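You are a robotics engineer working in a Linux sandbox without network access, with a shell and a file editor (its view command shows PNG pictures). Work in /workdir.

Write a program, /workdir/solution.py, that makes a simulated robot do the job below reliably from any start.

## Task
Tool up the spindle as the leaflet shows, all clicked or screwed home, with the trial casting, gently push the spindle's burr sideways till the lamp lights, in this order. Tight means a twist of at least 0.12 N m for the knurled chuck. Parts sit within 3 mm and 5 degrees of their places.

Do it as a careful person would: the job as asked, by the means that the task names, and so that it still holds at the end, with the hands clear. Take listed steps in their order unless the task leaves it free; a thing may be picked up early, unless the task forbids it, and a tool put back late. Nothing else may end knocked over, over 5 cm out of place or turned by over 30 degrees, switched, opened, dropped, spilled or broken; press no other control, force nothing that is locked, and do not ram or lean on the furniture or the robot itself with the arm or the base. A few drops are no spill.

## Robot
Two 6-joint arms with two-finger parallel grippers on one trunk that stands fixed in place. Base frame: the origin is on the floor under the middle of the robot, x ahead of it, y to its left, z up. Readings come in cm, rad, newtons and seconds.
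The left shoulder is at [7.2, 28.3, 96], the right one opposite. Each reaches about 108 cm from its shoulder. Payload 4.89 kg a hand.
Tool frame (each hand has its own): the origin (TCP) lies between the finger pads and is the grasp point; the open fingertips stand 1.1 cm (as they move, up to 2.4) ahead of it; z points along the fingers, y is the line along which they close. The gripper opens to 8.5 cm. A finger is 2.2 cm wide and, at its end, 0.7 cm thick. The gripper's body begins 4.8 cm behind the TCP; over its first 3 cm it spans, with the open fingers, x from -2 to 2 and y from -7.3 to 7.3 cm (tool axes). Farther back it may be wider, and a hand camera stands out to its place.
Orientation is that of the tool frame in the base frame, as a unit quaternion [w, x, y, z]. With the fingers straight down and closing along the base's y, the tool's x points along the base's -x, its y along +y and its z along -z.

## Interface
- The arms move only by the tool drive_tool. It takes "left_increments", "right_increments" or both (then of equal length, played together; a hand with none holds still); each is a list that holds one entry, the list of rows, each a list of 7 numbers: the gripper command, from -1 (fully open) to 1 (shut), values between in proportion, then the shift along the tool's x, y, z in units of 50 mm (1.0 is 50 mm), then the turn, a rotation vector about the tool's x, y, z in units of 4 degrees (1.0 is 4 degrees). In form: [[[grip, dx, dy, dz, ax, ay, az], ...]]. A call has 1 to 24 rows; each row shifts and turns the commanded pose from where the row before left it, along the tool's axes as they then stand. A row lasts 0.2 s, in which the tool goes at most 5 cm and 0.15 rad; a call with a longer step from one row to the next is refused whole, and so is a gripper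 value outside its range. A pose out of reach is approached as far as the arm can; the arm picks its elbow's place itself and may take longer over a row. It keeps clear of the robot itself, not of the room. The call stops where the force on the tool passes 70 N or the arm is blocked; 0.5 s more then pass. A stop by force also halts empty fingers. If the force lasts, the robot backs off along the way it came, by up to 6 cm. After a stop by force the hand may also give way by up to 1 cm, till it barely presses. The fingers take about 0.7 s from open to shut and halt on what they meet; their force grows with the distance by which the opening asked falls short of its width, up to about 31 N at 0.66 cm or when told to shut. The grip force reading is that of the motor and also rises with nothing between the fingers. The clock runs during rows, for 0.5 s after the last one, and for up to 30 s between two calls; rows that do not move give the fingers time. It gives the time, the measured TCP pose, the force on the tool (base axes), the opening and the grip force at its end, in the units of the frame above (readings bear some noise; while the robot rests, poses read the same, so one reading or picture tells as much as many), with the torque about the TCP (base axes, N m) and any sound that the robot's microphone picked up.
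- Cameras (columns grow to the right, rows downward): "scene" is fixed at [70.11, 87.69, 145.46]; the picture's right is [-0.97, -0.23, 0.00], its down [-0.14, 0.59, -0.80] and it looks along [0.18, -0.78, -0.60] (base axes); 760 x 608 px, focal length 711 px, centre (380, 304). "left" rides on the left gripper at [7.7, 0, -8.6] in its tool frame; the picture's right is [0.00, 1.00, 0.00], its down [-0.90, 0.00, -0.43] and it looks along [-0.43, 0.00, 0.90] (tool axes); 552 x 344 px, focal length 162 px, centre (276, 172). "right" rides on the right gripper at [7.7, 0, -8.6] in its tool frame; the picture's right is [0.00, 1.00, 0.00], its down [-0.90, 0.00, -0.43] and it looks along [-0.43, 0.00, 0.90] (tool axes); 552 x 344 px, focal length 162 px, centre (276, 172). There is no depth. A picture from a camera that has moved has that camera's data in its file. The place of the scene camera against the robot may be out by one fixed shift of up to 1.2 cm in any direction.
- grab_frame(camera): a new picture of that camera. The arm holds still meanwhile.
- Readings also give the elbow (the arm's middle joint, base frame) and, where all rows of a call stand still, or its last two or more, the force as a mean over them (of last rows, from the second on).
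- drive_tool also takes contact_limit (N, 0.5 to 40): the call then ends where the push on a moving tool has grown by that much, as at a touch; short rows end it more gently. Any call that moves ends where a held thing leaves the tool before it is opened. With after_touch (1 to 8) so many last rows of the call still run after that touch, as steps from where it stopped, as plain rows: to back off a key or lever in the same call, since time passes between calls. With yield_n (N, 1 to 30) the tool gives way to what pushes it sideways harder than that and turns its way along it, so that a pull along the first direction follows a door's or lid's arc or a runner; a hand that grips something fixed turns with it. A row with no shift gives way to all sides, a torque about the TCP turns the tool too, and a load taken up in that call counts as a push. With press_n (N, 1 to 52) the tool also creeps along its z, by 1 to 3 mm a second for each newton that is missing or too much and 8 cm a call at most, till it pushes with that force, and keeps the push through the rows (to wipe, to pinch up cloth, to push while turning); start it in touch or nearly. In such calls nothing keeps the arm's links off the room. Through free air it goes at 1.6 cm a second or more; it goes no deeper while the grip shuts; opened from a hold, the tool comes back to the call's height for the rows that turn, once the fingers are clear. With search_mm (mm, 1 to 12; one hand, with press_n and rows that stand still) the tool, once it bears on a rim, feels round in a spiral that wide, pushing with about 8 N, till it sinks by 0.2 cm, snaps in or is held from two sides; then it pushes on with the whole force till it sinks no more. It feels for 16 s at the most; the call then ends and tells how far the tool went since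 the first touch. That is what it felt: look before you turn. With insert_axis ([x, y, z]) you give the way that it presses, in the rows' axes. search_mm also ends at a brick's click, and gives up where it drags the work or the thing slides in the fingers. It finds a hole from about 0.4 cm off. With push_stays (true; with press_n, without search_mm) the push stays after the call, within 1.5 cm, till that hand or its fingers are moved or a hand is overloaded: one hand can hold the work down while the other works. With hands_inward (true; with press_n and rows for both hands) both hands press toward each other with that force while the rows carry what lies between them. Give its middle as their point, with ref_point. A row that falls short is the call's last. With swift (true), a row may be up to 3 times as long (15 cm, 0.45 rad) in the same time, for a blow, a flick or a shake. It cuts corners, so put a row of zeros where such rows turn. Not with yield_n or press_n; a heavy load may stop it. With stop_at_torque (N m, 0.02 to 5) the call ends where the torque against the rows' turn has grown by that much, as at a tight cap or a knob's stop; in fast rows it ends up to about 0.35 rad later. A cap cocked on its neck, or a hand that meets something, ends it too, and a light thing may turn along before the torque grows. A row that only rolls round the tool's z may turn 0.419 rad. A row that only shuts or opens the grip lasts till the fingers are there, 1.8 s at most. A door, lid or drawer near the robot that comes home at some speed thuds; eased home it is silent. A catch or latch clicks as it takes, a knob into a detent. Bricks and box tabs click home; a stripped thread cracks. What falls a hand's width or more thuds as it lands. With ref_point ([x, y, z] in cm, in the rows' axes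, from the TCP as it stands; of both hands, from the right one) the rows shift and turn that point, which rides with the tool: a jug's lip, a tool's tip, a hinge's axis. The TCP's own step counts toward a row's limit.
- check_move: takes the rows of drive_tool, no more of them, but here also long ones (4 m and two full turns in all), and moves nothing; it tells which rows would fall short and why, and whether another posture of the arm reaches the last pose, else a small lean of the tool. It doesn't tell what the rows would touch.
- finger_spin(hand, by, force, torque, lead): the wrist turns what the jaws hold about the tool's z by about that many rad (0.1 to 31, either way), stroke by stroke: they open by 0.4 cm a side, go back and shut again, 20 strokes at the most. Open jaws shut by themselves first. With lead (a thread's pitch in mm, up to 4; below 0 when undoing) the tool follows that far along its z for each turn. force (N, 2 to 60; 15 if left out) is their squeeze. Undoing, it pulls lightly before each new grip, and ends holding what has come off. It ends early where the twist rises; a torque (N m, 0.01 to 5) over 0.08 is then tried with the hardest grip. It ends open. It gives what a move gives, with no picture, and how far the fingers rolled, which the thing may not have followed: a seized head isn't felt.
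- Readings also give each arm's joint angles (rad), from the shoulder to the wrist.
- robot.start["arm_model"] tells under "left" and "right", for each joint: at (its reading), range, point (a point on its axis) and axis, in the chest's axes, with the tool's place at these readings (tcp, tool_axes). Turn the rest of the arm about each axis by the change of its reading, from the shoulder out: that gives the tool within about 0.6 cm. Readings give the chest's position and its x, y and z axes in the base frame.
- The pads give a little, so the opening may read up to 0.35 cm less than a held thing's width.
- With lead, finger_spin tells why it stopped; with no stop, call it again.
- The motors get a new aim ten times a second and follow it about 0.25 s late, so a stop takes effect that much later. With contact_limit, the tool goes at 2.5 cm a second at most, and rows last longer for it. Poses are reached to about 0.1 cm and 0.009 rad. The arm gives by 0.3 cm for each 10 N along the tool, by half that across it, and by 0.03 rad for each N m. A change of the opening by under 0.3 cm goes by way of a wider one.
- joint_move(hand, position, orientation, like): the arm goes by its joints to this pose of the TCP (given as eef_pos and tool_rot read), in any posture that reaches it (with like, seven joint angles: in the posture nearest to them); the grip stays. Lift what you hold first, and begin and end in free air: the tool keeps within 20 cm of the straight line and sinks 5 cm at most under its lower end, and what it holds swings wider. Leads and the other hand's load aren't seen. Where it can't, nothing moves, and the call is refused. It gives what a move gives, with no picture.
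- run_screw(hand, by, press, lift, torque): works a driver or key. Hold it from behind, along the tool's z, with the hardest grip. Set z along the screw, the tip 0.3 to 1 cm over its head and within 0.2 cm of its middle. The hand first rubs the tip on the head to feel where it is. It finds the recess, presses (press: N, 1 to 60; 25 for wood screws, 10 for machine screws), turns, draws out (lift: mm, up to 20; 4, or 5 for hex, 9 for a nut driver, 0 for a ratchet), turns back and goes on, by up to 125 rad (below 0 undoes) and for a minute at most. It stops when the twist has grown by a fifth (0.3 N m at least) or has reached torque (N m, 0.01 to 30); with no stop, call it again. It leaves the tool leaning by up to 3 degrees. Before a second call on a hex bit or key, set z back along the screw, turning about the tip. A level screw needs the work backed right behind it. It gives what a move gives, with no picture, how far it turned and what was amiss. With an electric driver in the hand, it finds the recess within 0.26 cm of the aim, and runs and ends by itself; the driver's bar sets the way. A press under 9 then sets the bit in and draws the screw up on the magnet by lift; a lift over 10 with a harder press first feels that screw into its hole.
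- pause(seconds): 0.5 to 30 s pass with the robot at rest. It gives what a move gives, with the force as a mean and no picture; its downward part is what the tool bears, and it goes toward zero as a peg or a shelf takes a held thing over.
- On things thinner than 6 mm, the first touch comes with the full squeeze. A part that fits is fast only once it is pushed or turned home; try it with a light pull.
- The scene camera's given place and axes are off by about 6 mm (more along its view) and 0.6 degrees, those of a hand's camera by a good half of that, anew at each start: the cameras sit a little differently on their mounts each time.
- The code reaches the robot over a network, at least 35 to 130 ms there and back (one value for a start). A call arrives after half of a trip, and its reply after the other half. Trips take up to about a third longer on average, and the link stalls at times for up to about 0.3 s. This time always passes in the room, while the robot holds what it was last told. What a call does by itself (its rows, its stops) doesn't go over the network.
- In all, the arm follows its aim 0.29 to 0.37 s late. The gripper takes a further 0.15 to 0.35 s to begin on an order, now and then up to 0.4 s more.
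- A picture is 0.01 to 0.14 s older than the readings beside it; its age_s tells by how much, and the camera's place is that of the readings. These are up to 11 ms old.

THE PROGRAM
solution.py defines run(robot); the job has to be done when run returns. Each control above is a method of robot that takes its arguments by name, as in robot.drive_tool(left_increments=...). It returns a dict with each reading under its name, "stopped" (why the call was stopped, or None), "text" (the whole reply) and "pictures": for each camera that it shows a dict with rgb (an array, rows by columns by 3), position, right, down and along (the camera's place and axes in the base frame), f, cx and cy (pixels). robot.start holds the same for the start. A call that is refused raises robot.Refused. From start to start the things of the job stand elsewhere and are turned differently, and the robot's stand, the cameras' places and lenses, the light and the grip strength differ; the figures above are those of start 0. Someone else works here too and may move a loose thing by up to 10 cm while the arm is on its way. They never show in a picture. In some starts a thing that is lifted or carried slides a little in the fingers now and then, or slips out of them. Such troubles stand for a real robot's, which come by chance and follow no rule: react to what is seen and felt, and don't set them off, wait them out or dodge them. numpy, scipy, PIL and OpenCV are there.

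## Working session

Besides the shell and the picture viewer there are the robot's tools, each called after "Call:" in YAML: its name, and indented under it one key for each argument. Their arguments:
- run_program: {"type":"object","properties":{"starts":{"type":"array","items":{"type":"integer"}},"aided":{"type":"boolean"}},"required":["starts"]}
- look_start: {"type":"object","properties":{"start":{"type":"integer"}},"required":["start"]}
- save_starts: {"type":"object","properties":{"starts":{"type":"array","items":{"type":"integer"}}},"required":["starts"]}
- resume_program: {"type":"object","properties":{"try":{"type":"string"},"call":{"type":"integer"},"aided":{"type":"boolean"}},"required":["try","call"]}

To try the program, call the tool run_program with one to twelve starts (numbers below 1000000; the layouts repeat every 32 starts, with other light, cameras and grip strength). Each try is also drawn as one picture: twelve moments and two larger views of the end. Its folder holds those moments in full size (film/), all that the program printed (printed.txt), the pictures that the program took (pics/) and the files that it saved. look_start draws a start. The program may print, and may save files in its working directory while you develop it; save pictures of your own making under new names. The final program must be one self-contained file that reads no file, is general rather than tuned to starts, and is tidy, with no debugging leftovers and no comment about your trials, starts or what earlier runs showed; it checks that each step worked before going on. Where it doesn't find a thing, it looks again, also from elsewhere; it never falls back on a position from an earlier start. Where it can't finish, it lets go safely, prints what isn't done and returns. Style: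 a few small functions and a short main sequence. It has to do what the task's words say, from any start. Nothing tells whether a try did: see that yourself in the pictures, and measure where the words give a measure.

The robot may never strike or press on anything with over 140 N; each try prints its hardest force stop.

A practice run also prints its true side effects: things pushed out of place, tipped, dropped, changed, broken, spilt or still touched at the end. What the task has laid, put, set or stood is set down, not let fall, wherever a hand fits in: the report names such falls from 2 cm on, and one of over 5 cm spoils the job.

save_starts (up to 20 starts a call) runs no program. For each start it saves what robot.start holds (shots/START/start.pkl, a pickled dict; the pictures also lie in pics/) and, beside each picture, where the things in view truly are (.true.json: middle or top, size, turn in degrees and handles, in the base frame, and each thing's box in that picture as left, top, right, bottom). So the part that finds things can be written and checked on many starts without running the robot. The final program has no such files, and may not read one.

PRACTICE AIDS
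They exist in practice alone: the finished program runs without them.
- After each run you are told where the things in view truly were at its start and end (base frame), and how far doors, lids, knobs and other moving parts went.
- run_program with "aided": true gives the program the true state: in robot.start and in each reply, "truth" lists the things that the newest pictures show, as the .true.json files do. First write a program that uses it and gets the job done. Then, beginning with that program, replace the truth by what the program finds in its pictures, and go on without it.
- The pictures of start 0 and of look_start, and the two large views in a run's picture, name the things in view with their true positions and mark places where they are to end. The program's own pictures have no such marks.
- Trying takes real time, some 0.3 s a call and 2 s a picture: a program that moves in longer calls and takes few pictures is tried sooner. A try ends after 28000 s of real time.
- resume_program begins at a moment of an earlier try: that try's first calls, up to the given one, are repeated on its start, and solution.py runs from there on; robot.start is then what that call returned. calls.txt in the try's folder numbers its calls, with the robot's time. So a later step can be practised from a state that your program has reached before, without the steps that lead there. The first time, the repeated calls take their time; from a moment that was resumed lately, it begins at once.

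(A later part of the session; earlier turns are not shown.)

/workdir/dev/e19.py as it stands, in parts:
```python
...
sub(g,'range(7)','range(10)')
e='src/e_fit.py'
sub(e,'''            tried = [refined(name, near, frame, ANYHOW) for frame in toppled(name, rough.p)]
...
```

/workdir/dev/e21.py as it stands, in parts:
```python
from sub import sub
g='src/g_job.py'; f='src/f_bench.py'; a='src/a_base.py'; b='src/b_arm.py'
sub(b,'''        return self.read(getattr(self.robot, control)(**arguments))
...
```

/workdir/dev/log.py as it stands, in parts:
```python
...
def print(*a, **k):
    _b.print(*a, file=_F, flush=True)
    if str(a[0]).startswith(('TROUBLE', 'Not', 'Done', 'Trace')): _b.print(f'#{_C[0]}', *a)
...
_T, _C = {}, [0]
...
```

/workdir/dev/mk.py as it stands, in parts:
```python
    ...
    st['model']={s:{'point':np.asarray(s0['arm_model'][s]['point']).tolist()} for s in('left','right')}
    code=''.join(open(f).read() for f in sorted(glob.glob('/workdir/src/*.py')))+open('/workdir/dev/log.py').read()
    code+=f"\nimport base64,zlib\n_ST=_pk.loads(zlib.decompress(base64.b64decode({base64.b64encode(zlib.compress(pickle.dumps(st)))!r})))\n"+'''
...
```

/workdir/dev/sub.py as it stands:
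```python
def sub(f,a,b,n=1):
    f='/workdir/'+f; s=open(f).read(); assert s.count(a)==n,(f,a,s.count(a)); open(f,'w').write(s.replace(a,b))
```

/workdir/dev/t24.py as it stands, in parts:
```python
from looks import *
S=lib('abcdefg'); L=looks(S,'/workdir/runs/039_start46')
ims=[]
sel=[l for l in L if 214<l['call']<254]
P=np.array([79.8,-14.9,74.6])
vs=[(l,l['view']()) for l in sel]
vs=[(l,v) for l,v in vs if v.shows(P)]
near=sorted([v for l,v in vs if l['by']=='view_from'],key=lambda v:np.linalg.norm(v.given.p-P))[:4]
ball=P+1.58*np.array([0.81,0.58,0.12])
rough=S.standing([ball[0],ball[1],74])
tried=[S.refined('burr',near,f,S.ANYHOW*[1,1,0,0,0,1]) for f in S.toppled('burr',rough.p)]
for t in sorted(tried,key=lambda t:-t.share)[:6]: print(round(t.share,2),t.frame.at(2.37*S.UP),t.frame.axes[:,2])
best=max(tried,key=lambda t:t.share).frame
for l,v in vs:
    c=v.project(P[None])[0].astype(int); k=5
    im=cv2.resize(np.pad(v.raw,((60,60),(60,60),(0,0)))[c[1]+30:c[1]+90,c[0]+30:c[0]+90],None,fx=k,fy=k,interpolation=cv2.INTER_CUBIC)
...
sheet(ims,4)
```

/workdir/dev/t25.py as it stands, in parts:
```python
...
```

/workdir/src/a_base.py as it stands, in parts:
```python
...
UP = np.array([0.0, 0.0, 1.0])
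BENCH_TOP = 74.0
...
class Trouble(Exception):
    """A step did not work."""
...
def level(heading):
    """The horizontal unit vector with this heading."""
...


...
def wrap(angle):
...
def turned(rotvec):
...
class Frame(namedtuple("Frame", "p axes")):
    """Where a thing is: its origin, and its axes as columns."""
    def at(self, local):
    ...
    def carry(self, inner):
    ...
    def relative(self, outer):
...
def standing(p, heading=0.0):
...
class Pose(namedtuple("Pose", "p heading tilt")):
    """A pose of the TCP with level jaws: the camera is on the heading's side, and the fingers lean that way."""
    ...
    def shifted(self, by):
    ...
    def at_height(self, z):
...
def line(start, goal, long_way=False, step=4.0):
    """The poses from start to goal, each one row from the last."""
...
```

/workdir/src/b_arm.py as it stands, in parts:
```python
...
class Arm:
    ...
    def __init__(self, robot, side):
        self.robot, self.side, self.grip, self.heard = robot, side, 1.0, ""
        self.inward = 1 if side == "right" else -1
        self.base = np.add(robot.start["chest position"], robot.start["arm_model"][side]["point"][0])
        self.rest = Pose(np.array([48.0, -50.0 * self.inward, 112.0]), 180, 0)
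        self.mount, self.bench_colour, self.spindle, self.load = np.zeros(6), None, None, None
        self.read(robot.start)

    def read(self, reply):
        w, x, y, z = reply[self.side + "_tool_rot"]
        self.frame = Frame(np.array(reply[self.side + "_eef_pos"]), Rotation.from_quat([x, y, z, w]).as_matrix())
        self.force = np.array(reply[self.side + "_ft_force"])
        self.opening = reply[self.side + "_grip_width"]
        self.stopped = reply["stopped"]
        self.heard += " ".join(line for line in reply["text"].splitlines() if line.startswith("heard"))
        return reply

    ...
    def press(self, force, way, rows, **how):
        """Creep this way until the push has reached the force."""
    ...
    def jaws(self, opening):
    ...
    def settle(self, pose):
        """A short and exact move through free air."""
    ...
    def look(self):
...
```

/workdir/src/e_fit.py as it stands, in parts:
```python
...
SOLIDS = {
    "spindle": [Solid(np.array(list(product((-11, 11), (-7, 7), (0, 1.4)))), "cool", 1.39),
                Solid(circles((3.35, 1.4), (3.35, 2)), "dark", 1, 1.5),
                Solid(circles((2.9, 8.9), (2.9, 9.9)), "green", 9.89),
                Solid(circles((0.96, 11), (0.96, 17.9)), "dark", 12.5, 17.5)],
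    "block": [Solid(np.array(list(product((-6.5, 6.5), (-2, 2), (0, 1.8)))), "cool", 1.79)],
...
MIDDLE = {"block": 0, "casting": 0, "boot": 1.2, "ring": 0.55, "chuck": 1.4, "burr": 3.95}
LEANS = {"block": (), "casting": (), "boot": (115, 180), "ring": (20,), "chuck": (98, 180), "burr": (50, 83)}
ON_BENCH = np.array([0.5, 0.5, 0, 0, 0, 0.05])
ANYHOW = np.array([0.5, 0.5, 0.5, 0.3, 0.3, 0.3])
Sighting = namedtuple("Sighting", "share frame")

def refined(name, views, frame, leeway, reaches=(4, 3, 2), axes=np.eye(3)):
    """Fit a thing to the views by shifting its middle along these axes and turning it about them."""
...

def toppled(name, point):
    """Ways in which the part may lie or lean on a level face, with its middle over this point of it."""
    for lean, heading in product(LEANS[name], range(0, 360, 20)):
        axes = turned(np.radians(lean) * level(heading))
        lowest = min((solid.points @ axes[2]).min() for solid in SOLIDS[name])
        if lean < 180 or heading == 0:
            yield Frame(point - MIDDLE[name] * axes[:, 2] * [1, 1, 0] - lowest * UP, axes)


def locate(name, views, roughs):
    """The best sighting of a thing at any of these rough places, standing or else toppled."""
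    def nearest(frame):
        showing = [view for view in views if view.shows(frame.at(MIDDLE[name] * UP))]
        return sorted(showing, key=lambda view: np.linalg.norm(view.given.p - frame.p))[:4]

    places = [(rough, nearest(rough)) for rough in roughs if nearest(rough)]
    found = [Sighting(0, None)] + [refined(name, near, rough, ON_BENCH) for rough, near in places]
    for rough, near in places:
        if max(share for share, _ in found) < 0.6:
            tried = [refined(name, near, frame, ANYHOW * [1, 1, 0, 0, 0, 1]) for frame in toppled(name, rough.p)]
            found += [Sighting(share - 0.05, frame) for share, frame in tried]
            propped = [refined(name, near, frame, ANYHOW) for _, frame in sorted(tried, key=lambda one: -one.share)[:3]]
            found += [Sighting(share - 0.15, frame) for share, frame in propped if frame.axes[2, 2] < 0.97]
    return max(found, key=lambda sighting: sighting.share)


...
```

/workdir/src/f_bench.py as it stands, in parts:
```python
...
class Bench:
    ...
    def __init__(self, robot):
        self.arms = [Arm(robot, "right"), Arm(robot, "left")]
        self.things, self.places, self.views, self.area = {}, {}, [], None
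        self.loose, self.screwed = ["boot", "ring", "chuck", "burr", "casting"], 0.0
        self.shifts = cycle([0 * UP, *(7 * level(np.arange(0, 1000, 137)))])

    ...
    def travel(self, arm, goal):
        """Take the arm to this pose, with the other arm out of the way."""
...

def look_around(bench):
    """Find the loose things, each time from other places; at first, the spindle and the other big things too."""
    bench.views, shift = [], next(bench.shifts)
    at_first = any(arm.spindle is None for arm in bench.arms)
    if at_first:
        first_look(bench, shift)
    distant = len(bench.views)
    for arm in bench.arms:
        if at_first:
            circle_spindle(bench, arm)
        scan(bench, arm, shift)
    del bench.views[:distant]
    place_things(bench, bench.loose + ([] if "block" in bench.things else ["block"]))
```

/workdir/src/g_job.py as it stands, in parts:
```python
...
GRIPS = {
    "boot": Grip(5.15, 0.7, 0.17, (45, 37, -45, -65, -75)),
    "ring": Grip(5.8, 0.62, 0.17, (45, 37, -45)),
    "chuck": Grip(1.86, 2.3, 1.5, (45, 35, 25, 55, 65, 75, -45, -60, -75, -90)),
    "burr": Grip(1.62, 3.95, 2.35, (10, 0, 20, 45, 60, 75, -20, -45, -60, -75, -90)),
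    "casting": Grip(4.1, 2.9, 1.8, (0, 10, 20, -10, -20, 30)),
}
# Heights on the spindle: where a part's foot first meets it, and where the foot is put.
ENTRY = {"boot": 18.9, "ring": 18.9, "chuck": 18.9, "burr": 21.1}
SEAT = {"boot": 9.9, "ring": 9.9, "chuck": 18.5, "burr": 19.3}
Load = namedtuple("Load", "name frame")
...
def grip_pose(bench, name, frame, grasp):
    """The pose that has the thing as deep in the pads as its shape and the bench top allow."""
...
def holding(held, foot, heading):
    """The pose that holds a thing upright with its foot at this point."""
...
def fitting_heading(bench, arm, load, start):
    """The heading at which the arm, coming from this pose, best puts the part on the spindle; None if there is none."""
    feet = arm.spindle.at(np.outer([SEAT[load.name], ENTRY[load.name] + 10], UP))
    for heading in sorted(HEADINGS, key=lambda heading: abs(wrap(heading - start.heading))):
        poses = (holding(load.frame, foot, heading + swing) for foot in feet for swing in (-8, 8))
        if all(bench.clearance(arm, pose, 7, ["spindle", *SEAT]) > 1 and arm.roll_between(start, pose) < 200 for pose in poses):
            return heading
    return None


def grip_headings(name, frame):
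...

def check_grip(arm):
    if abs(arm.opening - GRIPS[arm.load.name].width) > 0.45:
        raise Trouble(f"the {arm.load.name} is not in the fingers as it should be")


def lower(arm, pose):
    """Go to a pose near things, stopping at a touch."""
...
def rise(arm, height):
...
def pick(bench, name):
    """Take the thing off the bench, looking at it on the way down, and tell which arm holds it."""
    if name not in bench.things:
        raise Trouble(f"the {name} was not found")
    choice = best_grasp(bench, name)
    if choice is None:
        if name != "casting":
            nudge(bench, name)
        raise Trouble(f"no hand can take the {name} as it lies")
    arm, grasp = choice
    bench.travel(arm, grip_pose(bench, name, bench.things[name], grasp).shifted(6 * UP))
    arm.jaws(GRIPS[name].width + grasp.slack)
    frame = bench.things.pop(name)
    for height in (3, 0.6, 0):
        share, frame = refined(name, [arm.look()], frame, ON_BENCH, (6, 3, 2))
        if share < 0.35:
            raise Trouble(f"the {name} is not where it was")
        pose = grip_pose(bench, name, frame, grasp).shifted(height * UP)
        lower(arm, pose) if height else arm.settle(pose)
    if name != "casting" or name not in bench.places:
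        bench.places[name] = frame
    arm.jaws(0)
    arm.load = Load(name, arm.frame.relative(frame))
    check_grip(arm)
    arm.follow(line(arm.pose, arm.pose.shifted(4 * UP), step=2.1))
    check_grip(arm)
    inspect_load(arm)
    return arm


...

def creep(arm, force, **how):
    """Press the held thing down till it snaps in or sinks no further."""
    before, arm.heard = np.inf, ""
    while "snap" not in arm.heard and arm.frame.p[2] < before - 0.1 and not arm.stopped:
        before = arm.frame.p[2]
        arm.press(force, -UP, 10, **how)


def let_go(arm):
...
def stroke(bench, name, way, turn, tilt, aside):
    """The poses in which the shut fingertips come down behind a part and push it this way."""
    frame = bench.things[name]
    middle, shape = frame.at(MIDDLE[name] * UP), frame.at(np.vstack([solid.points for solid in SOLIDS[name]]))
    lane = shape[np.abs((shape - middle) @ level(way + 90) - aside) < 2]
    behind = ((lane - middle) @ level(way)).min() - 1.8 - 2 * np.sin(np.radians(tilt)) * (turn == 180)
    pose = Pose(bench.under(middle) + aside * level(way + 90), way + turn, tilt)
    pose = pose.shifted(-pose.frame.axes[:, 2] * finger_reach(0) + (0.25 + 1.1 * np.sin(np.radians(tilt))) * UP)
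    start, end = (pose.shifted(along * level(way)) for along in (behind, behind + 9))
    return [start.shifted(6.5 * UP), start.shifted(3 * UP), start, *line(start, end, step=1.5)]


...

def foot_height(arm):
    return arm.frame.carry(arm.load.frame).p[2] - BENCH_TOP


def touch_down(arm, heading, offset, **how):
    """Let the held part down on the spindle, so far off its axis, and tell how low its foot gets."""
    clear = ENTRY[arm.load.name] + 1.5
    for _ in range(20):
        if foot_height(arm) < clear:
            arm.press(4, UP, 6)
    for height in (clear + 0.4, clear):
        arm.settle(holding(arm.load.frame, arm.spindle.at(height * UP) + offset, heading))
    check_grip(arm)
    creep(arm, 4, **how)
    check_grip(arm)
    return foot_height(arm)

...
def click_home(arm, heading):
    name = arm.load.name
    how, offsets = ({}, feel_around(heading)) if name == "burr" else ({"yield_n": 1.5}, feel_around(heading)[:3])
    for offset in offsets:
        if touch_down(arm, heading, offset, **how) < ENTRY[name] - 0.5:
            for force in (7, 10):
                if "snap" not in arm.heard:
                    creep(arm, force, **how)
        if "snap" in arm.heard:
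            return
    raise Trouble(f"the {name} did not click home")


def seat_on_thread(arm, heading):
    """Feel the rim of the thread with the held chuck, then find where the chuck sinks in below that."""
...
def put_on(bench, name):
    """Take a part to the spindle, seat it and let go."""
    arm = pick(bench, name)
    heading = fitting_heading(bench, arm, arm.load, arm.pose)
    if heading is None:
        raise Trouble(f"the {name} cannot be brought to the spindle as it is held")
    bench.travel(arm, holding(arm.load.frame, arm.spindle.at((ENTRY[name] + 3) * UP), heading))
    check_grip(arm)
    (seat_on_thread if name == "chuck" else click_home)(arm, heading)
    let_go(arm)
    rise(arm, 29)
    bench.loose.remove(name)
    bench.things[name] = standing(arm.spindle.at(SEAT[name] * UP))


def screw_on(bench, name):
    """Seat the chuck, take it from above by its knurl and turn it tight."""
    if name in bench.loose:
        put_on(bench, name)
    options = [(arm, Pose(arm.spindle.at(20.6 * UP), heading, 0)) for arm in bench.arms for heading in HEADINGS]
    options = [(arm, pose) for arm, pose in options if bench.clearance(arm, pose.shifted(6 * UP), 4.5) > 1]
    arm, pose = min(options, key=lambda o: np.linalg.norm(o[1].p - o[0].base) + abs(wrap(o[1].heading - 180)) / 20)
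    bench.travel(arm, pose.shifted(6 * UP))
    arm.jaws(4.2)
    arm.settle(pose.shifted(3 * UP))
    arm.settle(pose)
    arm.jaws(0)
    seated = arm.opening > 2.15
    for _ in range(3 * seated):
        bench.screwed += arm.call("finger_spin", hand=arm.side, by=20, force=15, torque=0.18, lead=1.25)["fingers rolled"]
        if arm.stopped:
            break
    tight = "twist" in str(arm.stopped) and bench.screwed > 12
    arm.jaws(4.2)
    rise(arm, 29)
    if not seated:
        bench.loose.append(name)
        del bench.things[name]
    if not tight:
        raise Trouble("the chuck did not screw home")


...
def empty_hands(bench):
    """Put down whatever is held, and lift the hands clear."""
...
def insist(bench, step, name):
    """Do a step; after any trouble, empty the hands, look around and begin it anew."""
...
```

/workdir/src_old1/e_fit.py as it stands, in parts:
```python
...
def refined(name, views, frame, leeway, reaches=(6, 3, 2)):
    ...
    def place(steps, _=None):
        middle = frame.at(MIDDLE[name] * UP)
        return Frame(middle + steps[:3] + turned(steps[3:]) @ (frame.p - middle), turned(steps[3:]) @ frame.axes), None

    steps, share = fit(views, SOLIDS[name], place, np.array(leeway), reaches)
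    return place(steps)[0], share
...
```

View /workdir/dev/v.png

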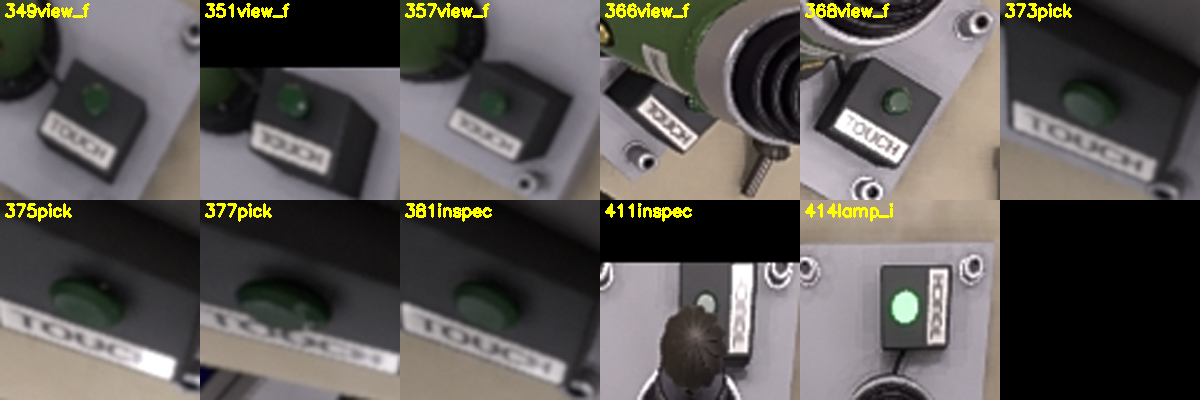

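```bash
cd /workdir && rm -rf src_old4 && cp -r src src_old4 && cat dev/sub.py && cat > /tmp/ed1.py <<'EOF'
import sys; sys.path.insert(0,'/workdir/dev')
from sub import sub
B,E,F,G=('/workdir/src/'+n for n in('b_arm.py','e_fit.py','f_bench.py','g_job.py'))
sub(B,'''        self.robot, self.side, self.grip, self.heard = robot, side, 1.0, ""
''','''        self.robot, self.side, self.grip, self.clicked, self.popped = robot, side, 1.0, False, False
''')
sub(B,'''        self.heard += " ".join(line for line in reply["text"].splitlines() if line.startswith("heard"))
''','''        heard = " ".join(line for line in reply["text"].splitlines() if line.startswith("heard"))
        self.clicked |= "snap" in heard
        self.popped |= "pop" in heard
''')
sub(E,'''def toppled(name, point):
    """Ways in which the part may lie or lean on a level face, with its middle over this point of it."""
    for lean, heading in product(LEANS[name], range(0, 360, 20)):
        axes = turned(np.radians(lean) * level(heading))
        lowest = min((solid.points @ axes[2]).min() for solid in SOLIDS[name])
        if lean < 180 or heading == 0:
            yield Frame(point - MIDDLE[name] * axes[:, 2] * [1, 1, 0] - lowest * UP, axes)
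''','''def shape(name, frame):
    """Points on the thing's outside."""
    return frame.at(np.vstack([solid.points for solid in SOLIDS[name]]))


def toppled(name, point):
    """Ways in which the part may lie or lean on a level face, with its middle over this point of it."""
    for lean, heading in product(LEANS[name], range(0, 360, 20)):
        axes = turned(np.radians(lean) * level(heading))
        lowest = shape(name, Frame(0 * UP, axes))[:, 2].min()
        if lean < 180 or heading == 0:
            yield Frame(point - MIDDLE[name] * axes[:, 2] * [1, 1, 0] - lowest * UP, axes)
''')
sub(E,'''            tried = [refined(name, near, frame, ANYHOW * [1, 1, 0, 0, 0, 1]) for frame in toppled(name, rough.p)]
            found += [Sighting(share - 0.05, frame) for share, frame in tried]
            propped = [refined(name, near, frame, ANYHOW) for _, frame in sorted(tried, key=lambda one: -one.share)[:3]]
            found += [Sighting(share - 0.15, frame) for share, frame in propped if frame.axes[2, 2] < 0.97]
''','''            tried = [refined(name, near, frame, LYING) for frame in toppled(name, rough.p)]
            for _, best in sorted(tried, key=lambda sighting: -sighting.share)[:3]:
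                for leeway, doubt in ((LYING, 0.05), (PROPPED, 0.15)):
                    share, frame = refined(name, near, best, leeway)
                    if frame.axes[2, 2] < 0.97 and shape(name, frame)[:, 2].min() > BENCH_TOP - 0.3:
                        found.append(Sighting(share - doubt, frame))
''')
sub(E,'''ANYHOW = np.array([0.5, 0.5, 0.5, 0.3, 0.3, 0.3])
''','''LYING = np.array([0.5, 0.5, 0, 0, 0, 0.3])
PROPPED = np.array([0.5, 0.5, 0.5, 0.3, 0.3, 0.3])
''')
sub(G,'''    middle, shape = frame.at(MIDDLE[name] * UP), frame.at(np.vstack([solid.points for solid in SOLIDS[name]]))
    lane = shape[np.abs((shape - middle) @ level(way + 90) - aside) < 2]
    behind = ((lane - middle) @ level(way)).min() - 1.8''','''    middle = frame.at(MIDDLE[name] * UP)
    around = shape(name, frame) - middle
    lane = around[np.abs(around @ level(way + 90) - aside) < 2]
    behind = (lane @ level(way)).min() - 1.8''')
sub(G,'''# Heights on the spindle: where a part's foot first meets it, and where the foot is put.
ENTRY = {"boot": 18.9, "ring": 18.9, "chuck": 18.9, "burr": 21.1}
''','''# Heights of a part's foot on the spindle: free over it, where it first meets it, and where it is put.
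OVER = {"boot": 22, "ring": 22, "chuck": 22, "burr": 24}
ENTRY = {"boot": 18.9, "ring": 13.1, "chuck": 18.9, "burr": 21.1}
''')
sub(G,'ENTRY[load.name] + 10]','OVER[load.name] + 7]')
sub(G,'arm.spindle.at((ENTRY[name] + 3) * UP)','arm.spindle.at(OVER[name] * UP)')
sub(G,'''def creep(arm, force, **how):
    """Press the held thing down till it snaps in or sinks no further."""
    before, arm.heard = np.inf, ""
    while "snap" not in arm.heard and arm.frame.p[2] < before - 0.1 and not arm.stopped:
        before = arm.frame.p[2]
        arm.press(force, -UP, 10, **how)
''','''def creep(arm, force, way=-UP, **how):
    """Press the held thing this way till it clicks or goes no further."""
    before, arm.clicked = -np.inf, False
    while not arm.clicked and arm.frame.p @ way > before + 0.1 and not arm.stopped:
        before = arm.frame.p @ way
        arm.press(force, way, 10, **how)
''')
sub(G,'''def foot_height(arm):
    return arm.frame.carry(arm.load.frame).p[2] - BENCH_TOP
''','''def foot_height(arm):
    return arm.frame.carry(arm.load.frame).p[2] - BENCH_TOP


def centre_ring(arm, heading):
    """Feel for the spindle's nose with the front and the back of the held ring, to learn where that sits in the fingers."""
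    around, touches = holding(arm.load.frame, arm.spindle.at(15 * UP), heading), []
    lower(arm, around)
    for way in (level(heading), -level(heading)):
        arm.settle(around.shifted(0.9 * way))
        creep(arm, 2, way)
        touches.append(arm.frame.p - around.p)
    ring = arm.frame.carry(arm.load.frame)
    slid = -np.mean(touches, axis=0) @ level(heading) * level(heading)
    arm.load = Load("ring", arm.frame.relative(Frame(ring.p + slid, ring.axes)))
''')
sub(G,'''    check_grip(arm)
    creep(arm, 4, **how)
''','''    check_grip(arm)
    if arm.popped:
        raise Trouble("a part has come loose on the spindle")
    creep(arm, 4, **how)
''')
sub(G,'''    for offset in offsets:
        if touch_down(arm, heading, offset, **how) < ENTRY[name] - 0.5:
            for force in (7, 10):
                if "snap" not in arm.heard:
                    creep(arm, force, **how)
        if "snap" in arm.heard:
            return
''','''    if name == "ring":
        centre_ring(arm, heading)
    for offset in offsets:
        if touch_down(arm, heading, offset, **how) < ENTRY[name] - 0.5:
            for force in (7, 10):
                if not arm.clicked:
                    creep(arm, force, **how)
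        if arm.clicked:
            return
''')
sub(G,'''    (seat_on_thread if name == "chuck" else click_home)(arm, heading)
    let_go(arm)
''','''    if name == "chuck":
        seat_on_thread(arm, heading)
    else:
        click_home(arm, heading)
        bench.last_click = arm, arm.load, arm.pose
    let_go(arm)
''')
sub(G,'''def screw_on(bench, name):
''','''def press_again(bench):
    """Take hold of the part that clicked last, just as it was let go, and press it home once more."""
    arm, load, pose = bench.last_click
    bench.travel(arm, pose.at_height(BENCH_TOP + 29))
    arm.jaws(GRIPS[load.name].width + 1.8)
    lower(arm, pose.shifted(0.5 * UP))
    arm.settle(pose.shifted(0.1 * UP))
    arm.jaws(0)
    there = abs(arm.opening - GRIPS[load.name].width) < 0.45
    if there:
        creep(arm, 10, yield_n=1.5)
    let_go(arm)
    rise(arm, 29)
    if not there:
        raise Trouble(f"the {load.name} has left its seat")
    for arm in bench.arms:
        arm.popped = False


def screw_on(bench, name):
''')
sub(G,'''                look_around(bench)
            return step''','''                look_around(bench)
            if bench.last_click and any(arm.popped for arm in bench.arms):
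                press_again(bench)
            return step''')
sub(F,'''        self.loose, self.screwed = ["boot", "ring", "chuck", "burr", "casting"], 0.0
''','''        self.loose, self.screwed, self.last_click = ["boot", "ring", "chuck", "burr", "casting"], 0.0, None
''')
sub(G,'''        pose = grip_pose(bench, name, frame, grasp).shifted(height * UP)
''','''        grasp = grasp._replace(heading=min(grip_headings(name, frame), key=lambda heading: abs(wrap(heading - grasp.heading))))
        pose = grip_pose(bench, name, frame, grasp).shifted(height * UP)
''')
EOF
python /tmp/ed1.py && cd dev && sed -i 's/S.ANYHOW\*\[1,1,0,0,0,1\]/S.LYING/' t24.py && python t25.py | tail -8
cat > x8.py <<'EOF'
def go(bench):
    arm = bench.arms[1]
    arm.load = Load('ring', arm.frame.relative(standing(arm.spindle.p + [-0.01, 0.06, 21.95])))
    def truth():
        arm.look(); print('Done', {k: (_T[k]['centre'], _T[k].get('tilt')) for k in ('rubber boot', 'clamp ring') if k in _T}, arm.frame.p, arm.force, arm.opening, arm.load.frame.p + arm.load.frame.axes[:, 2] * 0.55)
    truth()
    centre_ring(arm, -60); truth()
    click_home(arm, -60); truth()
EOF
python mk.py 039_start42 104 x8.py >/dev/null
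```

```text
def sub(f,a,b,n=1):
    f='/workdir/'+f; s=open(f).read(); assert s.count(a)==n,(f,a,s.count(a)); open(f,'w').write(s.replace(a,b))Traceback (most recent call last):
  File "/tmp/ed1.py", line 4, in <module>
    sub(B,'''        self.robot, self.side, self.grip, self.heard = robot, side, 1.0, ""
    ~~~^^^^^^^^^^^^^^^^^^^^^^^^^^^^^^^^^^^^^^^^^^^^^^^^^^^^^^^^^^^^^^^^^^^^^^^^^^^^^^^^^
    ''','''        self.robot, self.side, self.grip, self.clicked, self.popped = robot, side, 1.0, False, False
    ^^^^^^^^^^^^^^^^^^^^^^^^^^^^^^^^^^^^^^^^^^^^^^^^^^^^^^^^^^^^^^^^^^^^^^^^^^^^^^^^^^^^^^^^^^^^^^^^^^^^^^^^^^^
    ''')
    ^^^^
  File "/workdir/dev/sub.py", line 2, in sub
    f='/workdir/'+f; s=open(f).read(); assert s.count(a)==n,(f,a,s.count(a)); open(f,'w').write(s.replace(a,b))
                       ~~~~^^^
FileNotFoundError: [Errno 2] No such file or directory: '/workdir//workdir/src/b_arm.py'
python3.13: can't open file '/workdir/mk.py': [Errno 2] No such file or directory
```

Call:
resume_program:
  try: "039_start42"
  call: 104
  aided: true

```text
start 42: the program ran to its end; ended at 245 s after 15 calls; force stops 0; side effects: ts nose is still touched; picture: runs/042_start42/film.png
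truly, at the start (base frame, cm): rubber boot middle [92.0, 24.8, 75.6], turned -168.0 degrees; clamp ring middle [92.9, 14.8, 74.5], turned -16.0 degrees; knurled chuck middle [76.0, -29.8, 75.6], turned 31.0 degrees; round burr middle [70.4, -11.9, 76.4], turned -145.0 degrees; trial casting middle [74.8, 40.0, 76.3], turned -13.0 degrees; test spindle middle [75.0, 18.0, 79.4], turned -90.0 degrees; test spindle nose middle [75.0, 18.0, 88.5], turned to 0.0 degrees (shut -4.0, open 4.0); test spindle gimbal middle [75.0, 18.0, 84.6], turned to 0.0 degrees (shut -4.0, open 4.0)
truly, at the end (base frame, cm): rubber boot middle [75.0, 18.0, 85.5], turned -168.0 degrees; clamp ring middle [74.9, 18.2, 85.4], turned -22.0 degrees; knurled chuck middle [76.0, -29.8, 75.6], turned 31.0 degrees; round burr middle [70.4, -11.9, 76.4], turned -145.0 degrees; trial casting middle [74.8, 40.0, 76.3], turned -13.0 degrees; test spindle middle [75.0, 18.0, 79.4], turned -90.0 degrees; test spindle nose middle [75.0, 18.0, 88.5], turned to 0.1 degrees (shut -4.0, open 4.0); tapered burr middle [86.5, -7.0, 76.9], turned -90.0 degrees; barrel burr middle [86.5, -15.0, 76.8], turned -90.0 degrees; leaflet middle [112.1, 37.7, 87.3], turned -88.0 degrees
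truly, parts that move: test spindle nose turns from -4 (shut) to 4 (open) degrees: 0 at the start, 0 to 0.1 on the way, 0.1 at the end; test spindle gimbal turns from -4 (shut) to 4 (open) degrees: 0 at the start, -0.1 to 0 on the way, -0.1 at the end
#2 Done {'rubber boot': ([75.0, 18.0, 85.5], 0), 'clamp ring': ([74.9, 18.3, 96.5], 0)} [74.68 18.67 98.23] [-0.6  0.  -0.4] 5.83 
#5 Done {'rubber boot': ([75.0, 18.0, 85.5], 0), 'clamp ring': ([74.9, 18.2, 85.4], 19)} [74.68 18.66 98.22] [0.4 0.4 0.2] 7.03 
#7 Done {'rubber boot': ([75.0, 18.0, 85.5], 0), 'clamp ring': ([74.9, 18.2, 85.4], 19)} [74.68 18.66 98.22] [0.1 0.1 0.1] 0.01 
#11 Done {'rubber boot': ([75.0, 18.0, 85.5], 0), 'clamp ring': ([74.9, 18.2, 85.4], 19)} [74.68 18.7  95.36] [0.8 0.1 3.7] 0.01 
#13 Done {'rubber boot': ([75.0, 18.0, 85.5], 0), 'clamp ring': ([74.9, 18.2, 85.4], 19)} [74.68 18.7  95.36] [-0.3 -0.8  6. ] 0.01 
#15 Done {'rubber boot': ([75.0, 18.0, 85.5], 0), 'clamp ring': ([74.9, 18.2, 85.4], 19)} [74.69 18.71 95.36] [ 0.1 -0.9  8.5] 0.01
```

```bash
cd /workdir && sed -i "s#'/workdir/src/'+n#'src/'+n#" /tmp/ed1.py && python /tmp/ed1.py && grep -h "left the tool" runs/0[2-3]*/log.txt | grep foot | sed 's/.*\(drive[0-9]*\).*foot \(\[[^]]*\]\).*row \([0-9]*\).*/\1 \2 row \3/' ; cd dev && sed -i 's/S.ANYHOW\*\[1,1,0,0,0,1\]/S.LYING/' t24.py && python t25.py | tail -8
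cat > x8.py <<'EOF'
def go(bench):
    arm = bench.arms[1]
    arm.load = Load('ring', arm.frame.relative(standing(arm.spindle.p + [-0.01, 0.06, 21.95])))
    def truth():
        arm.look(); print('Done', {k: (_T[k]['centre'], _T[k].get('tilt')) for k in ('rubber boot', 'clamp ring') if k in _T}, arm.frame.p, arm.force, arm.opening, arm.load.frame.p + arm.load.frame.axes[:, 2] * 0.55)
    truth()
    centre_ring(arm, -60); truth()
    click_home(arm, -60); truth()
EOF
python mk.py 039_start42 104 x8.py
```

```text
drive13 [ 9.51 34.92 28.74] row 13
drive13 [ 16.21 -16.77   5.85] row 2
drive14 [ 10.05 -13.05  23.93] row 11
drive13 [ 16.1  -16.88   5.05] row 2
drive12 [ -1.73 -10.94  18.09] row 10
drive14 [18.19 -8.88 24.74] row 10
drive14 [19.68 -9.05 24.86] row 8
drive24 [ 0.51 22.56 14.6 ] row 17
drive15 [  5.03 -21.15  14.45] row 10
drive12 [  7.73 -31.13   4.12] row 11
drive1 [ -2.49 -24.66   3.95] row 1
drive24 [  5.88 -13.01   3.95] row 9
drive17 [-3.55 20.73  5.13] row 2
drive24 [13.11 -9.46 14.12] row 13
drive14 [ 3.52 21.21  5.03] row 9
drive2 [ 1.7  21.46  4.06] row 2
   [0.5 0.5 0.  0.  0.  0.3] 0.35 [ 81.49 -12.43  74.56] [-0.18 -0.98  0.12]
   [0.5 0.5 0.  0.  0.  0.3] 0.48 [ 79.9  -14.87  74.56] [0.83 0.55 0.12]
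   [0.5 0.5 0.5 0.3 0.3 0.3] 0.59 [ 79.98 -14.81  74.18] [0.8  0.53 0.28]
   [0.5 0.5 0.  0.  0.  0.3] 0.47 [ 79.9  -14.87  74.56] [0.83 0.55 0.12]
   [0.5 0.5 0.5 0.3 0.3 0.3] 0.59 [ 79.97 -14.81  74.18] [0.8  0.53 0.28]
   [0.5 0.5 0.  0.  0.  0.3] 0.46 [ 79.9  -14.87  74.56] [0.83 0.55 0.12]
   [0.5 0.5 0.5 0.3 0.3 0.3] 0.59 [ 79.97 -14.81  74.18] [0.8  0.53 0.28]
0.42565623 [ 79.9  -14.87  74.56] [0.83 0.55 0.12]
['ring', 'chuck', 'burr', 'casting'] {'spindle': array([75., 18., 74.]), 'casting': array([74.8, 40. , 74. ]), 'leaflet': array([111.8,  38. ,  74. ]), 'block': array([ 86.5, -11. ,  74. ]), 'boot': array([75. , 18. , 83.9]), 'ring': array([93. , 14.8, 74. ]), 'chuck': array([ 76. , -29.8,  74. ]), 'burr': array([ 70.4, -11.9,  74. ])}
```

Call:
resume_program:
  try: "039_start42"
  call: 104
  aided: true

```text
start 42: the program ran to its end; ended at 277 s after 26 calls; force stops 0; side effects: ts ring is still touched; picture: runs/043_start42/film.png
truly, at the start (base frame, cm): rubber boot middle [92.0, 24.8, 75.6], turned -168.0 degrees; clamp ring middle [92.9, 14.8, 74.5], turned -16.0 degrees; knurled chuck middle [76.0, -29.8, 75.6], turned 31.0 degrees; round burr middle [70.4, -11.9, 76.4], turned -145.0 degrees; trial casting middle [74.8, 40.0, 76.3], turned -13.0 degrees; test spindle middle [75.0, 18.0, 79.4], turned -90.0 degrees; test spindle nose middle [75.0, 18.0, 88.5], turned to 0.0 degrees (shut -4.0, open 4.0); test spindle gimbal middle [75.0, 18.0, 84.6], turned to 0.0 degrees (shut -4.0, open 4.0)
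truly, at the end (base frame, cm): rubber boot middle [75.0, 18.0, 85.5], turned -168.0 degrees; clamp ring middle [75.0, 18.0, 84.5], turned -20.0 degrees; knurled chuck middle [76.0, -29.8, 75.6], turned 31.0 degrees; round burr middle [70.4, -11.9, 76.4], turned -145.0 degrees; trial casting middle [74.8, 40.0, 76.3], turned -13.0 degrees; test spindle middle [75.0, 18.0, 79.4], turned -90.0 degrees; test spindle gimbal middle [75.0, 18.0, 84.6], turned to 0.0 degrees (shut -4.0, open 4.0); test spindle nose middle [75.0, 18.0, 88.5], turned to 0.0 degrees (shut -4.0, open 4.0); tapered burr middle [86.5, -7.0, 76.9], turned -90.0 degrees; barrel burr middle [86.5, -15.0, 76.8], turned -90.0 degrees; leaflet middle [112.1, 37.7, 87.3], turned -88.0 degrees
truly, parts that move: test spindle nose turns from -4 (shut) to 4 (open) degrees: 0 at the start, -0.5 to 0.2 on the way, 0 at the end; test spindle gimbal turns from -4 (shut) to 4 (open) degrees: 0 at the start, -0.4 to 0.3 on the way, 0 at the end
#1 Done {'rubber boot': ([75.0, 18.0, 85.5], 0), 'clamp ring': ([74.9, 18.3, 96.6], 0)} [74.67 18.69 98.35] [0.  0.1 0.1] 5.83 [-0.81 -0.01  1.81]
#10 Done {'rubber boot': ([75.0, 18.0, 85.5], 0), 'clamp ring': ([74.2, 19.5, 89.7], 0)} [74.03 19.85 91.44] [ 0.1 -1.   0.1] 5.83 [-1.03 -0.01  1.59]
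#26 Done {'rubber boot': ([75.0, 18.0, 85.5], 0), 'clamp ring': ([75.0, 18.0, 84.5], 0)} [74.82 18.34 86.23] [-0.1  0.   4.6] 5.83 [-1.   -0.01  1.62]
```

```bash
cd /workdir && cut -c1-250 runs/043_start42/log.txt
```

```text
  #1 look: held ring true-spindle [-0.15  0.28 22.6 ] tilt 0 in tool [-0.92 -0.    1.56]
Done {'rubber boot': ([75.0, 18.0, 85.5], 0), 'clamp ring': ([74.9, 18.3, 96.6], 0)} [74.67 18.69 98.35] [0.  0.1 0.1] 5.83 [-0.81 -0.01  1.81]
  #2 t228.3 l drive14 conta=4 p[74.85 18.72 91.52] h-60 t45 F[-0.7  0.7 -0.9] w5.83 foot [ 0.17  0.09 15.12] 
  #3 t229.2 l joint0  p[75.14 17.82 91.36] h-60 t45 F[-0.1  0.5  0.2] w5.83 foot [ 0.46 -0.8  14.96] 
  #4 t232.0 l drive10 press=2 p[75.35 17.4  91.38] h-60 t45 F[0.5 0.4 0. ] w5.83 foot [ 0.67 -1.22 14.98] 
  #5 t234.7 l drive10 press=2 p[75.69 16.95 91.42] h-60 t45 F[-1.   1.1 -1.2] w5.83 foot [ 1.01 -1.67 15.02] 
  #6 t237.4 l drive10 press=2 p[75.68 16.9  91.42] h-60 t45 F[-1.7  2.6 -0.8] w5.83 foot [ 0.99 -1.72 15.02] 
  #7 t238.5 l joint0  p[74.24 19.37 91.35] h-60 t45 F[ 0.2  0.9 -0.1] w5.83 foot [-0.44  0.74 14.95] 
  #8 t241.2 l drive10 press=2 p[73.98 19.84 91.4 ] h-60 t45 F[ 0.9 -3.3  0.3] w5.83 foot [-0.7   1.21 15.  ] 
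  #9 t243.9 l drive10 press=2 p[74.03 19.85 91.44] h-60 t45 F[ 0.1 -1.   0.1] w5.83 foot [-0.66  1.22 15.04] 
  #10 look: held ring true-spindle [-0.8  1.5 15.7] tilt 0 in tool [-0.96  0.03  1.5 ]
Done {'rubber boot': ([75.0, 18.0, 85.5], 0), 'clamp ring': ([74.2, 19.5, 89.7], 0)} [74.03 19.85 91.44] [ 0.1 -1.   0.1] 5.83 [-1.03 -0.01  1.59]
  #11 t245.6 l drive4 conta=4 p[74.78 18.35 91.45] h-60 t45 F[ 0.   0.3 -0.3] w5.83 foot [-0.06 -0.01 15.05] 
  #12 t246.6 l joint0  p[75.25 17.58 91.41] h-60 t45 F[-0.2 -0.6  0.1] w5.83 foot [ 0.41 -0.78 15.01] 
  #13 t249.3 l drive10 press=2 p[75.51 17.14 91.39] h-60 t45 F[-0.4 -0.3 -0.4] w5.83 foot [ 0.67 -1.22 14.99] 
  #14 t252.1 l drive10 press=2 p[75.66 16.87 91.42] h-60 t45 F[-1.   2.2 -0.6] w5.83 foot [ 0.82 -1.48 15.02] 
  #15 t254.8 l drive10 press=2 p[75.66 16.9  91.42] h-60 t45 F[-0.6  1.  -0.5] w5.83 foot [ 0.82 -1.46 15.02] 
  #16 t255.8 l joint0  p[74.39 19.16 91.38] h-60 t45 F[-0.5 -0.5 -1.6] w5.83 foot [-0.44  0.8  14.98] 
  #17 t258.5 l drive10 press=2 p[74.12 19.63 91.37] h-60 t45 F[ 0.4 -0.5 -0.1] w5.83 foot [-0.71  1.27 14.97] 
  #18 t261.3 l drive10 press=2 p[73.98 19.86 91.37] h-60 t45 F[ 1.3 -2.2  0.7] w5.83 foot [-0.85  1.5  14.97] 
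  #19 t264.0 l drive10 press=2 p[73.97 19.88 91.41] h-60 t45 F[ 2.6 -2.1  0.7] w5.83 foot [-0.86  1.52 15.01] 
  #20 t265.0 l joint0  p[74.84 18.39 91.38] h-60 t45 F[ 0.  -0.1 -1. ] w5.83 foot [ 0.02  0.01 14.98] 
  #21 t265.9 l joint0  p[74.81 18.39 91.  ] h-60 t45 F[-0.1  0.5 -0.6] w5.83 foot [-0.01  0.01 14.6 ] 
  #22 t268.7 l drive10 press=4 yield=1.5 p[74.86 18.36 89.45] h-60 t45 F[-0.4 -0.3 -0.6] w5.83 foot [ 0.04 -0.03 13.05] 
  #23 t271.4 l drive10 press=4 yield=1.5 p[74.88 18.37 87.87] h-60 t45 F[0.5 0.8 0.4] w5.83 foot [ 0.06 -0.02 11.47] 
  #24 t274.2 l drive10 press=4 yield=1.5 p[74.84 18.34 86.42] h-60 t45 F[ 0.1 -0.5  0.3] w5.83 foot [ 0.02 -0.05 10.02] 
  #25 t276.9 l drive10 press=4 yield=1.5 p[74.82 18.34 86.23] h-60 t45 F[-0.1  0.   4.6] w5.83 foot [ 0.   -0.05  9.83] heard: snap
  #26 look: held ring true-spindle [ 0.   0.  10.5] tilt 0 in tool [-0.96  0.02  1.49]
Done {'rubber boot': ([75.0, 18.0, 85.5], 0), 'clamp ring': ([75.0, 18.0, 84.5], 0)} [74.82 18.34 86.23] [-0.1  0.   4.6] 5.83 [-1.   -0.01  1.62]
```

```bash
cd /workdir && grep -m1 "snap" runs/039_start42/log.txt | cut -c1-200; grep -n "held boot" runs/039_start42/log.txt | head -2; cat > dev/x8.py <<'EOF'
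def go(bench):
    arm = bench.arms[1]
    arm.load = Load('ring', arm.frame.relative(standing(arm.spindle.p + [0.04, -0.19, 11.21])))
    arm.popped = True
    bench.loose.append('ring'); del bench.things['ring']; bench.places['ring'] = standing([92.9, 14.8, 74])
    bench.last_click = arm, Load('boot', None), Pose(np.array(POSE[0]), *POSE[1:])
    def truth():
        arm.look(); print('Done', {k: (_T[k]['centre'], _T[k].get('tilt')) for k in ('rubber boot', 'clamp ring') if k in _T}, arm.frame.p, arm.force, arm.opening)
    try: touch_down(arm, -60, 0 * UP)
    except Trouble: pass
    truth(); empty_hands(bench); look_around(bench)
    press_again(bench); truth()
    insist(bench, put_on, 'ring'); truth()
EOF
```

```text
  #86 t197.7 l drive10 press=4 yield=1.5 p[74.49 18.46 86.32] h-40 t45 F[-0.1 -0.1  2.5] w5.12 foot [0.03 0.01 9.93] heard: snap
18:  #73 look: held boot true-spindle [17.   6.7  5.7] tilt 1 in tool [-0.09  0.01  1.03]
24:  #77 look: held boot true-spindle [-0.1 -0.2 23.7] tilt 0 in tool [-0.07  0.02  1.03]
```

```bash
cd /workdir/dev && sed -i '1i POSE = [74.49, 18.46, 86.32], -40, 45' x8.py && python mk.py 039_start42 119 x8.py >/dev/null
```

```text
(no output)
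```

Call:
resume_program:
  try: "039_start42"
  call: 119
  aided: true

```text
start 42: the program ran to its end; ended at 444 s after 91 calls; force stops 0; side effects: none; picture: runs/044_start42/film.png
truly, at the start (base frame, cm): rubber boot middle [92.0, 24.8, 75.6], turned -168.0 degrees; clamp ring middle [92.9, 14.8, 74.5], turned -16.0 degrees; knurled chuck middle [76.0, -29.8, 75.6], turned 31.0 degrees; round burr middle [70.4, -11.9, 76.4], turned -145.0 degrees; trial casting middle [74.8, 40.0, 76.3], turned -13.0 degrees; test spindle middle [75.0, 18.0, 79.4], turned -90.0 degrees; test spindle nose middle [75.0, 18.0, 88.5], turned to 0.0 degrees (shut -4.0, open 4.0); test spindle gimbal middle [75.0, 18.0, 84.6], turned to 0.0 degrees (shut -4.0, open 4.0)
truly, at the end (base frame, cm): rubber boot middle [75.0, 18.0, 85.5], turned -171.0 degrees; clamp ring middle [75.0, 18.0, 84.5], turned -21.0 degrees; knurled chuck middle [76.0, -29.8, 75.6], turned 31.0 degrees; round burr middle [70.4, -11.9, 76.4], turned -145.0 degrees; trial casting middle [74.8, 40.0, 76.3], turned -13.0 degrees; test spindle middle [75.0, 18.0, 79.4], turned -90.0 degrees; test spindle nose middle [75.0, 18.0, 88.5], turned to -0.0 degrees (shut -4.0, open 4.0); tapered burr middle [86.5, -7.0, 76.9], turned -90.0 degrees; barrel burr middle [86.5, -15.0, 76.8], turned -90.0 degrees
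truly, parts that move: test spindle nose turns from -4 (shut) to 4 (open) degrees: 0 at the start, -0.2 to 0.2 on the way, -0 at the end; test spindle gimbal turns from -4 (shut) to 4 (open) degrees: 0 at the start, 0 to 0 on the way, 0 at the end
#6 TROUBLE a part has come loose on the spindle
#7 Done {'rubber boot': ([75.0, 18.0, 85.6], 0), 'clamp ring': ([74.9, 18.3, 89.4], 12)} [74.7  18.65 91.19] [ 0.1  0.3 -0.3] 5.85
#56 Done {'rubber boot': ([75.0, 18.0, 85.5], 0), 'clamp ring': ([92.9, 14.8, 74.5], 0)} [ 74.54  18.45 102.78] [-1.2 -0.1 -0.4] 6.92
#91 Done {'rubber boot': ([75.0, 18.0, 85.5], 0), 'clamp ring': ([75.0, 18.0, 84.5], 0)} [ 74.78  18.45 102.83] [-0.6 -0.4  0.7] 7.72
```

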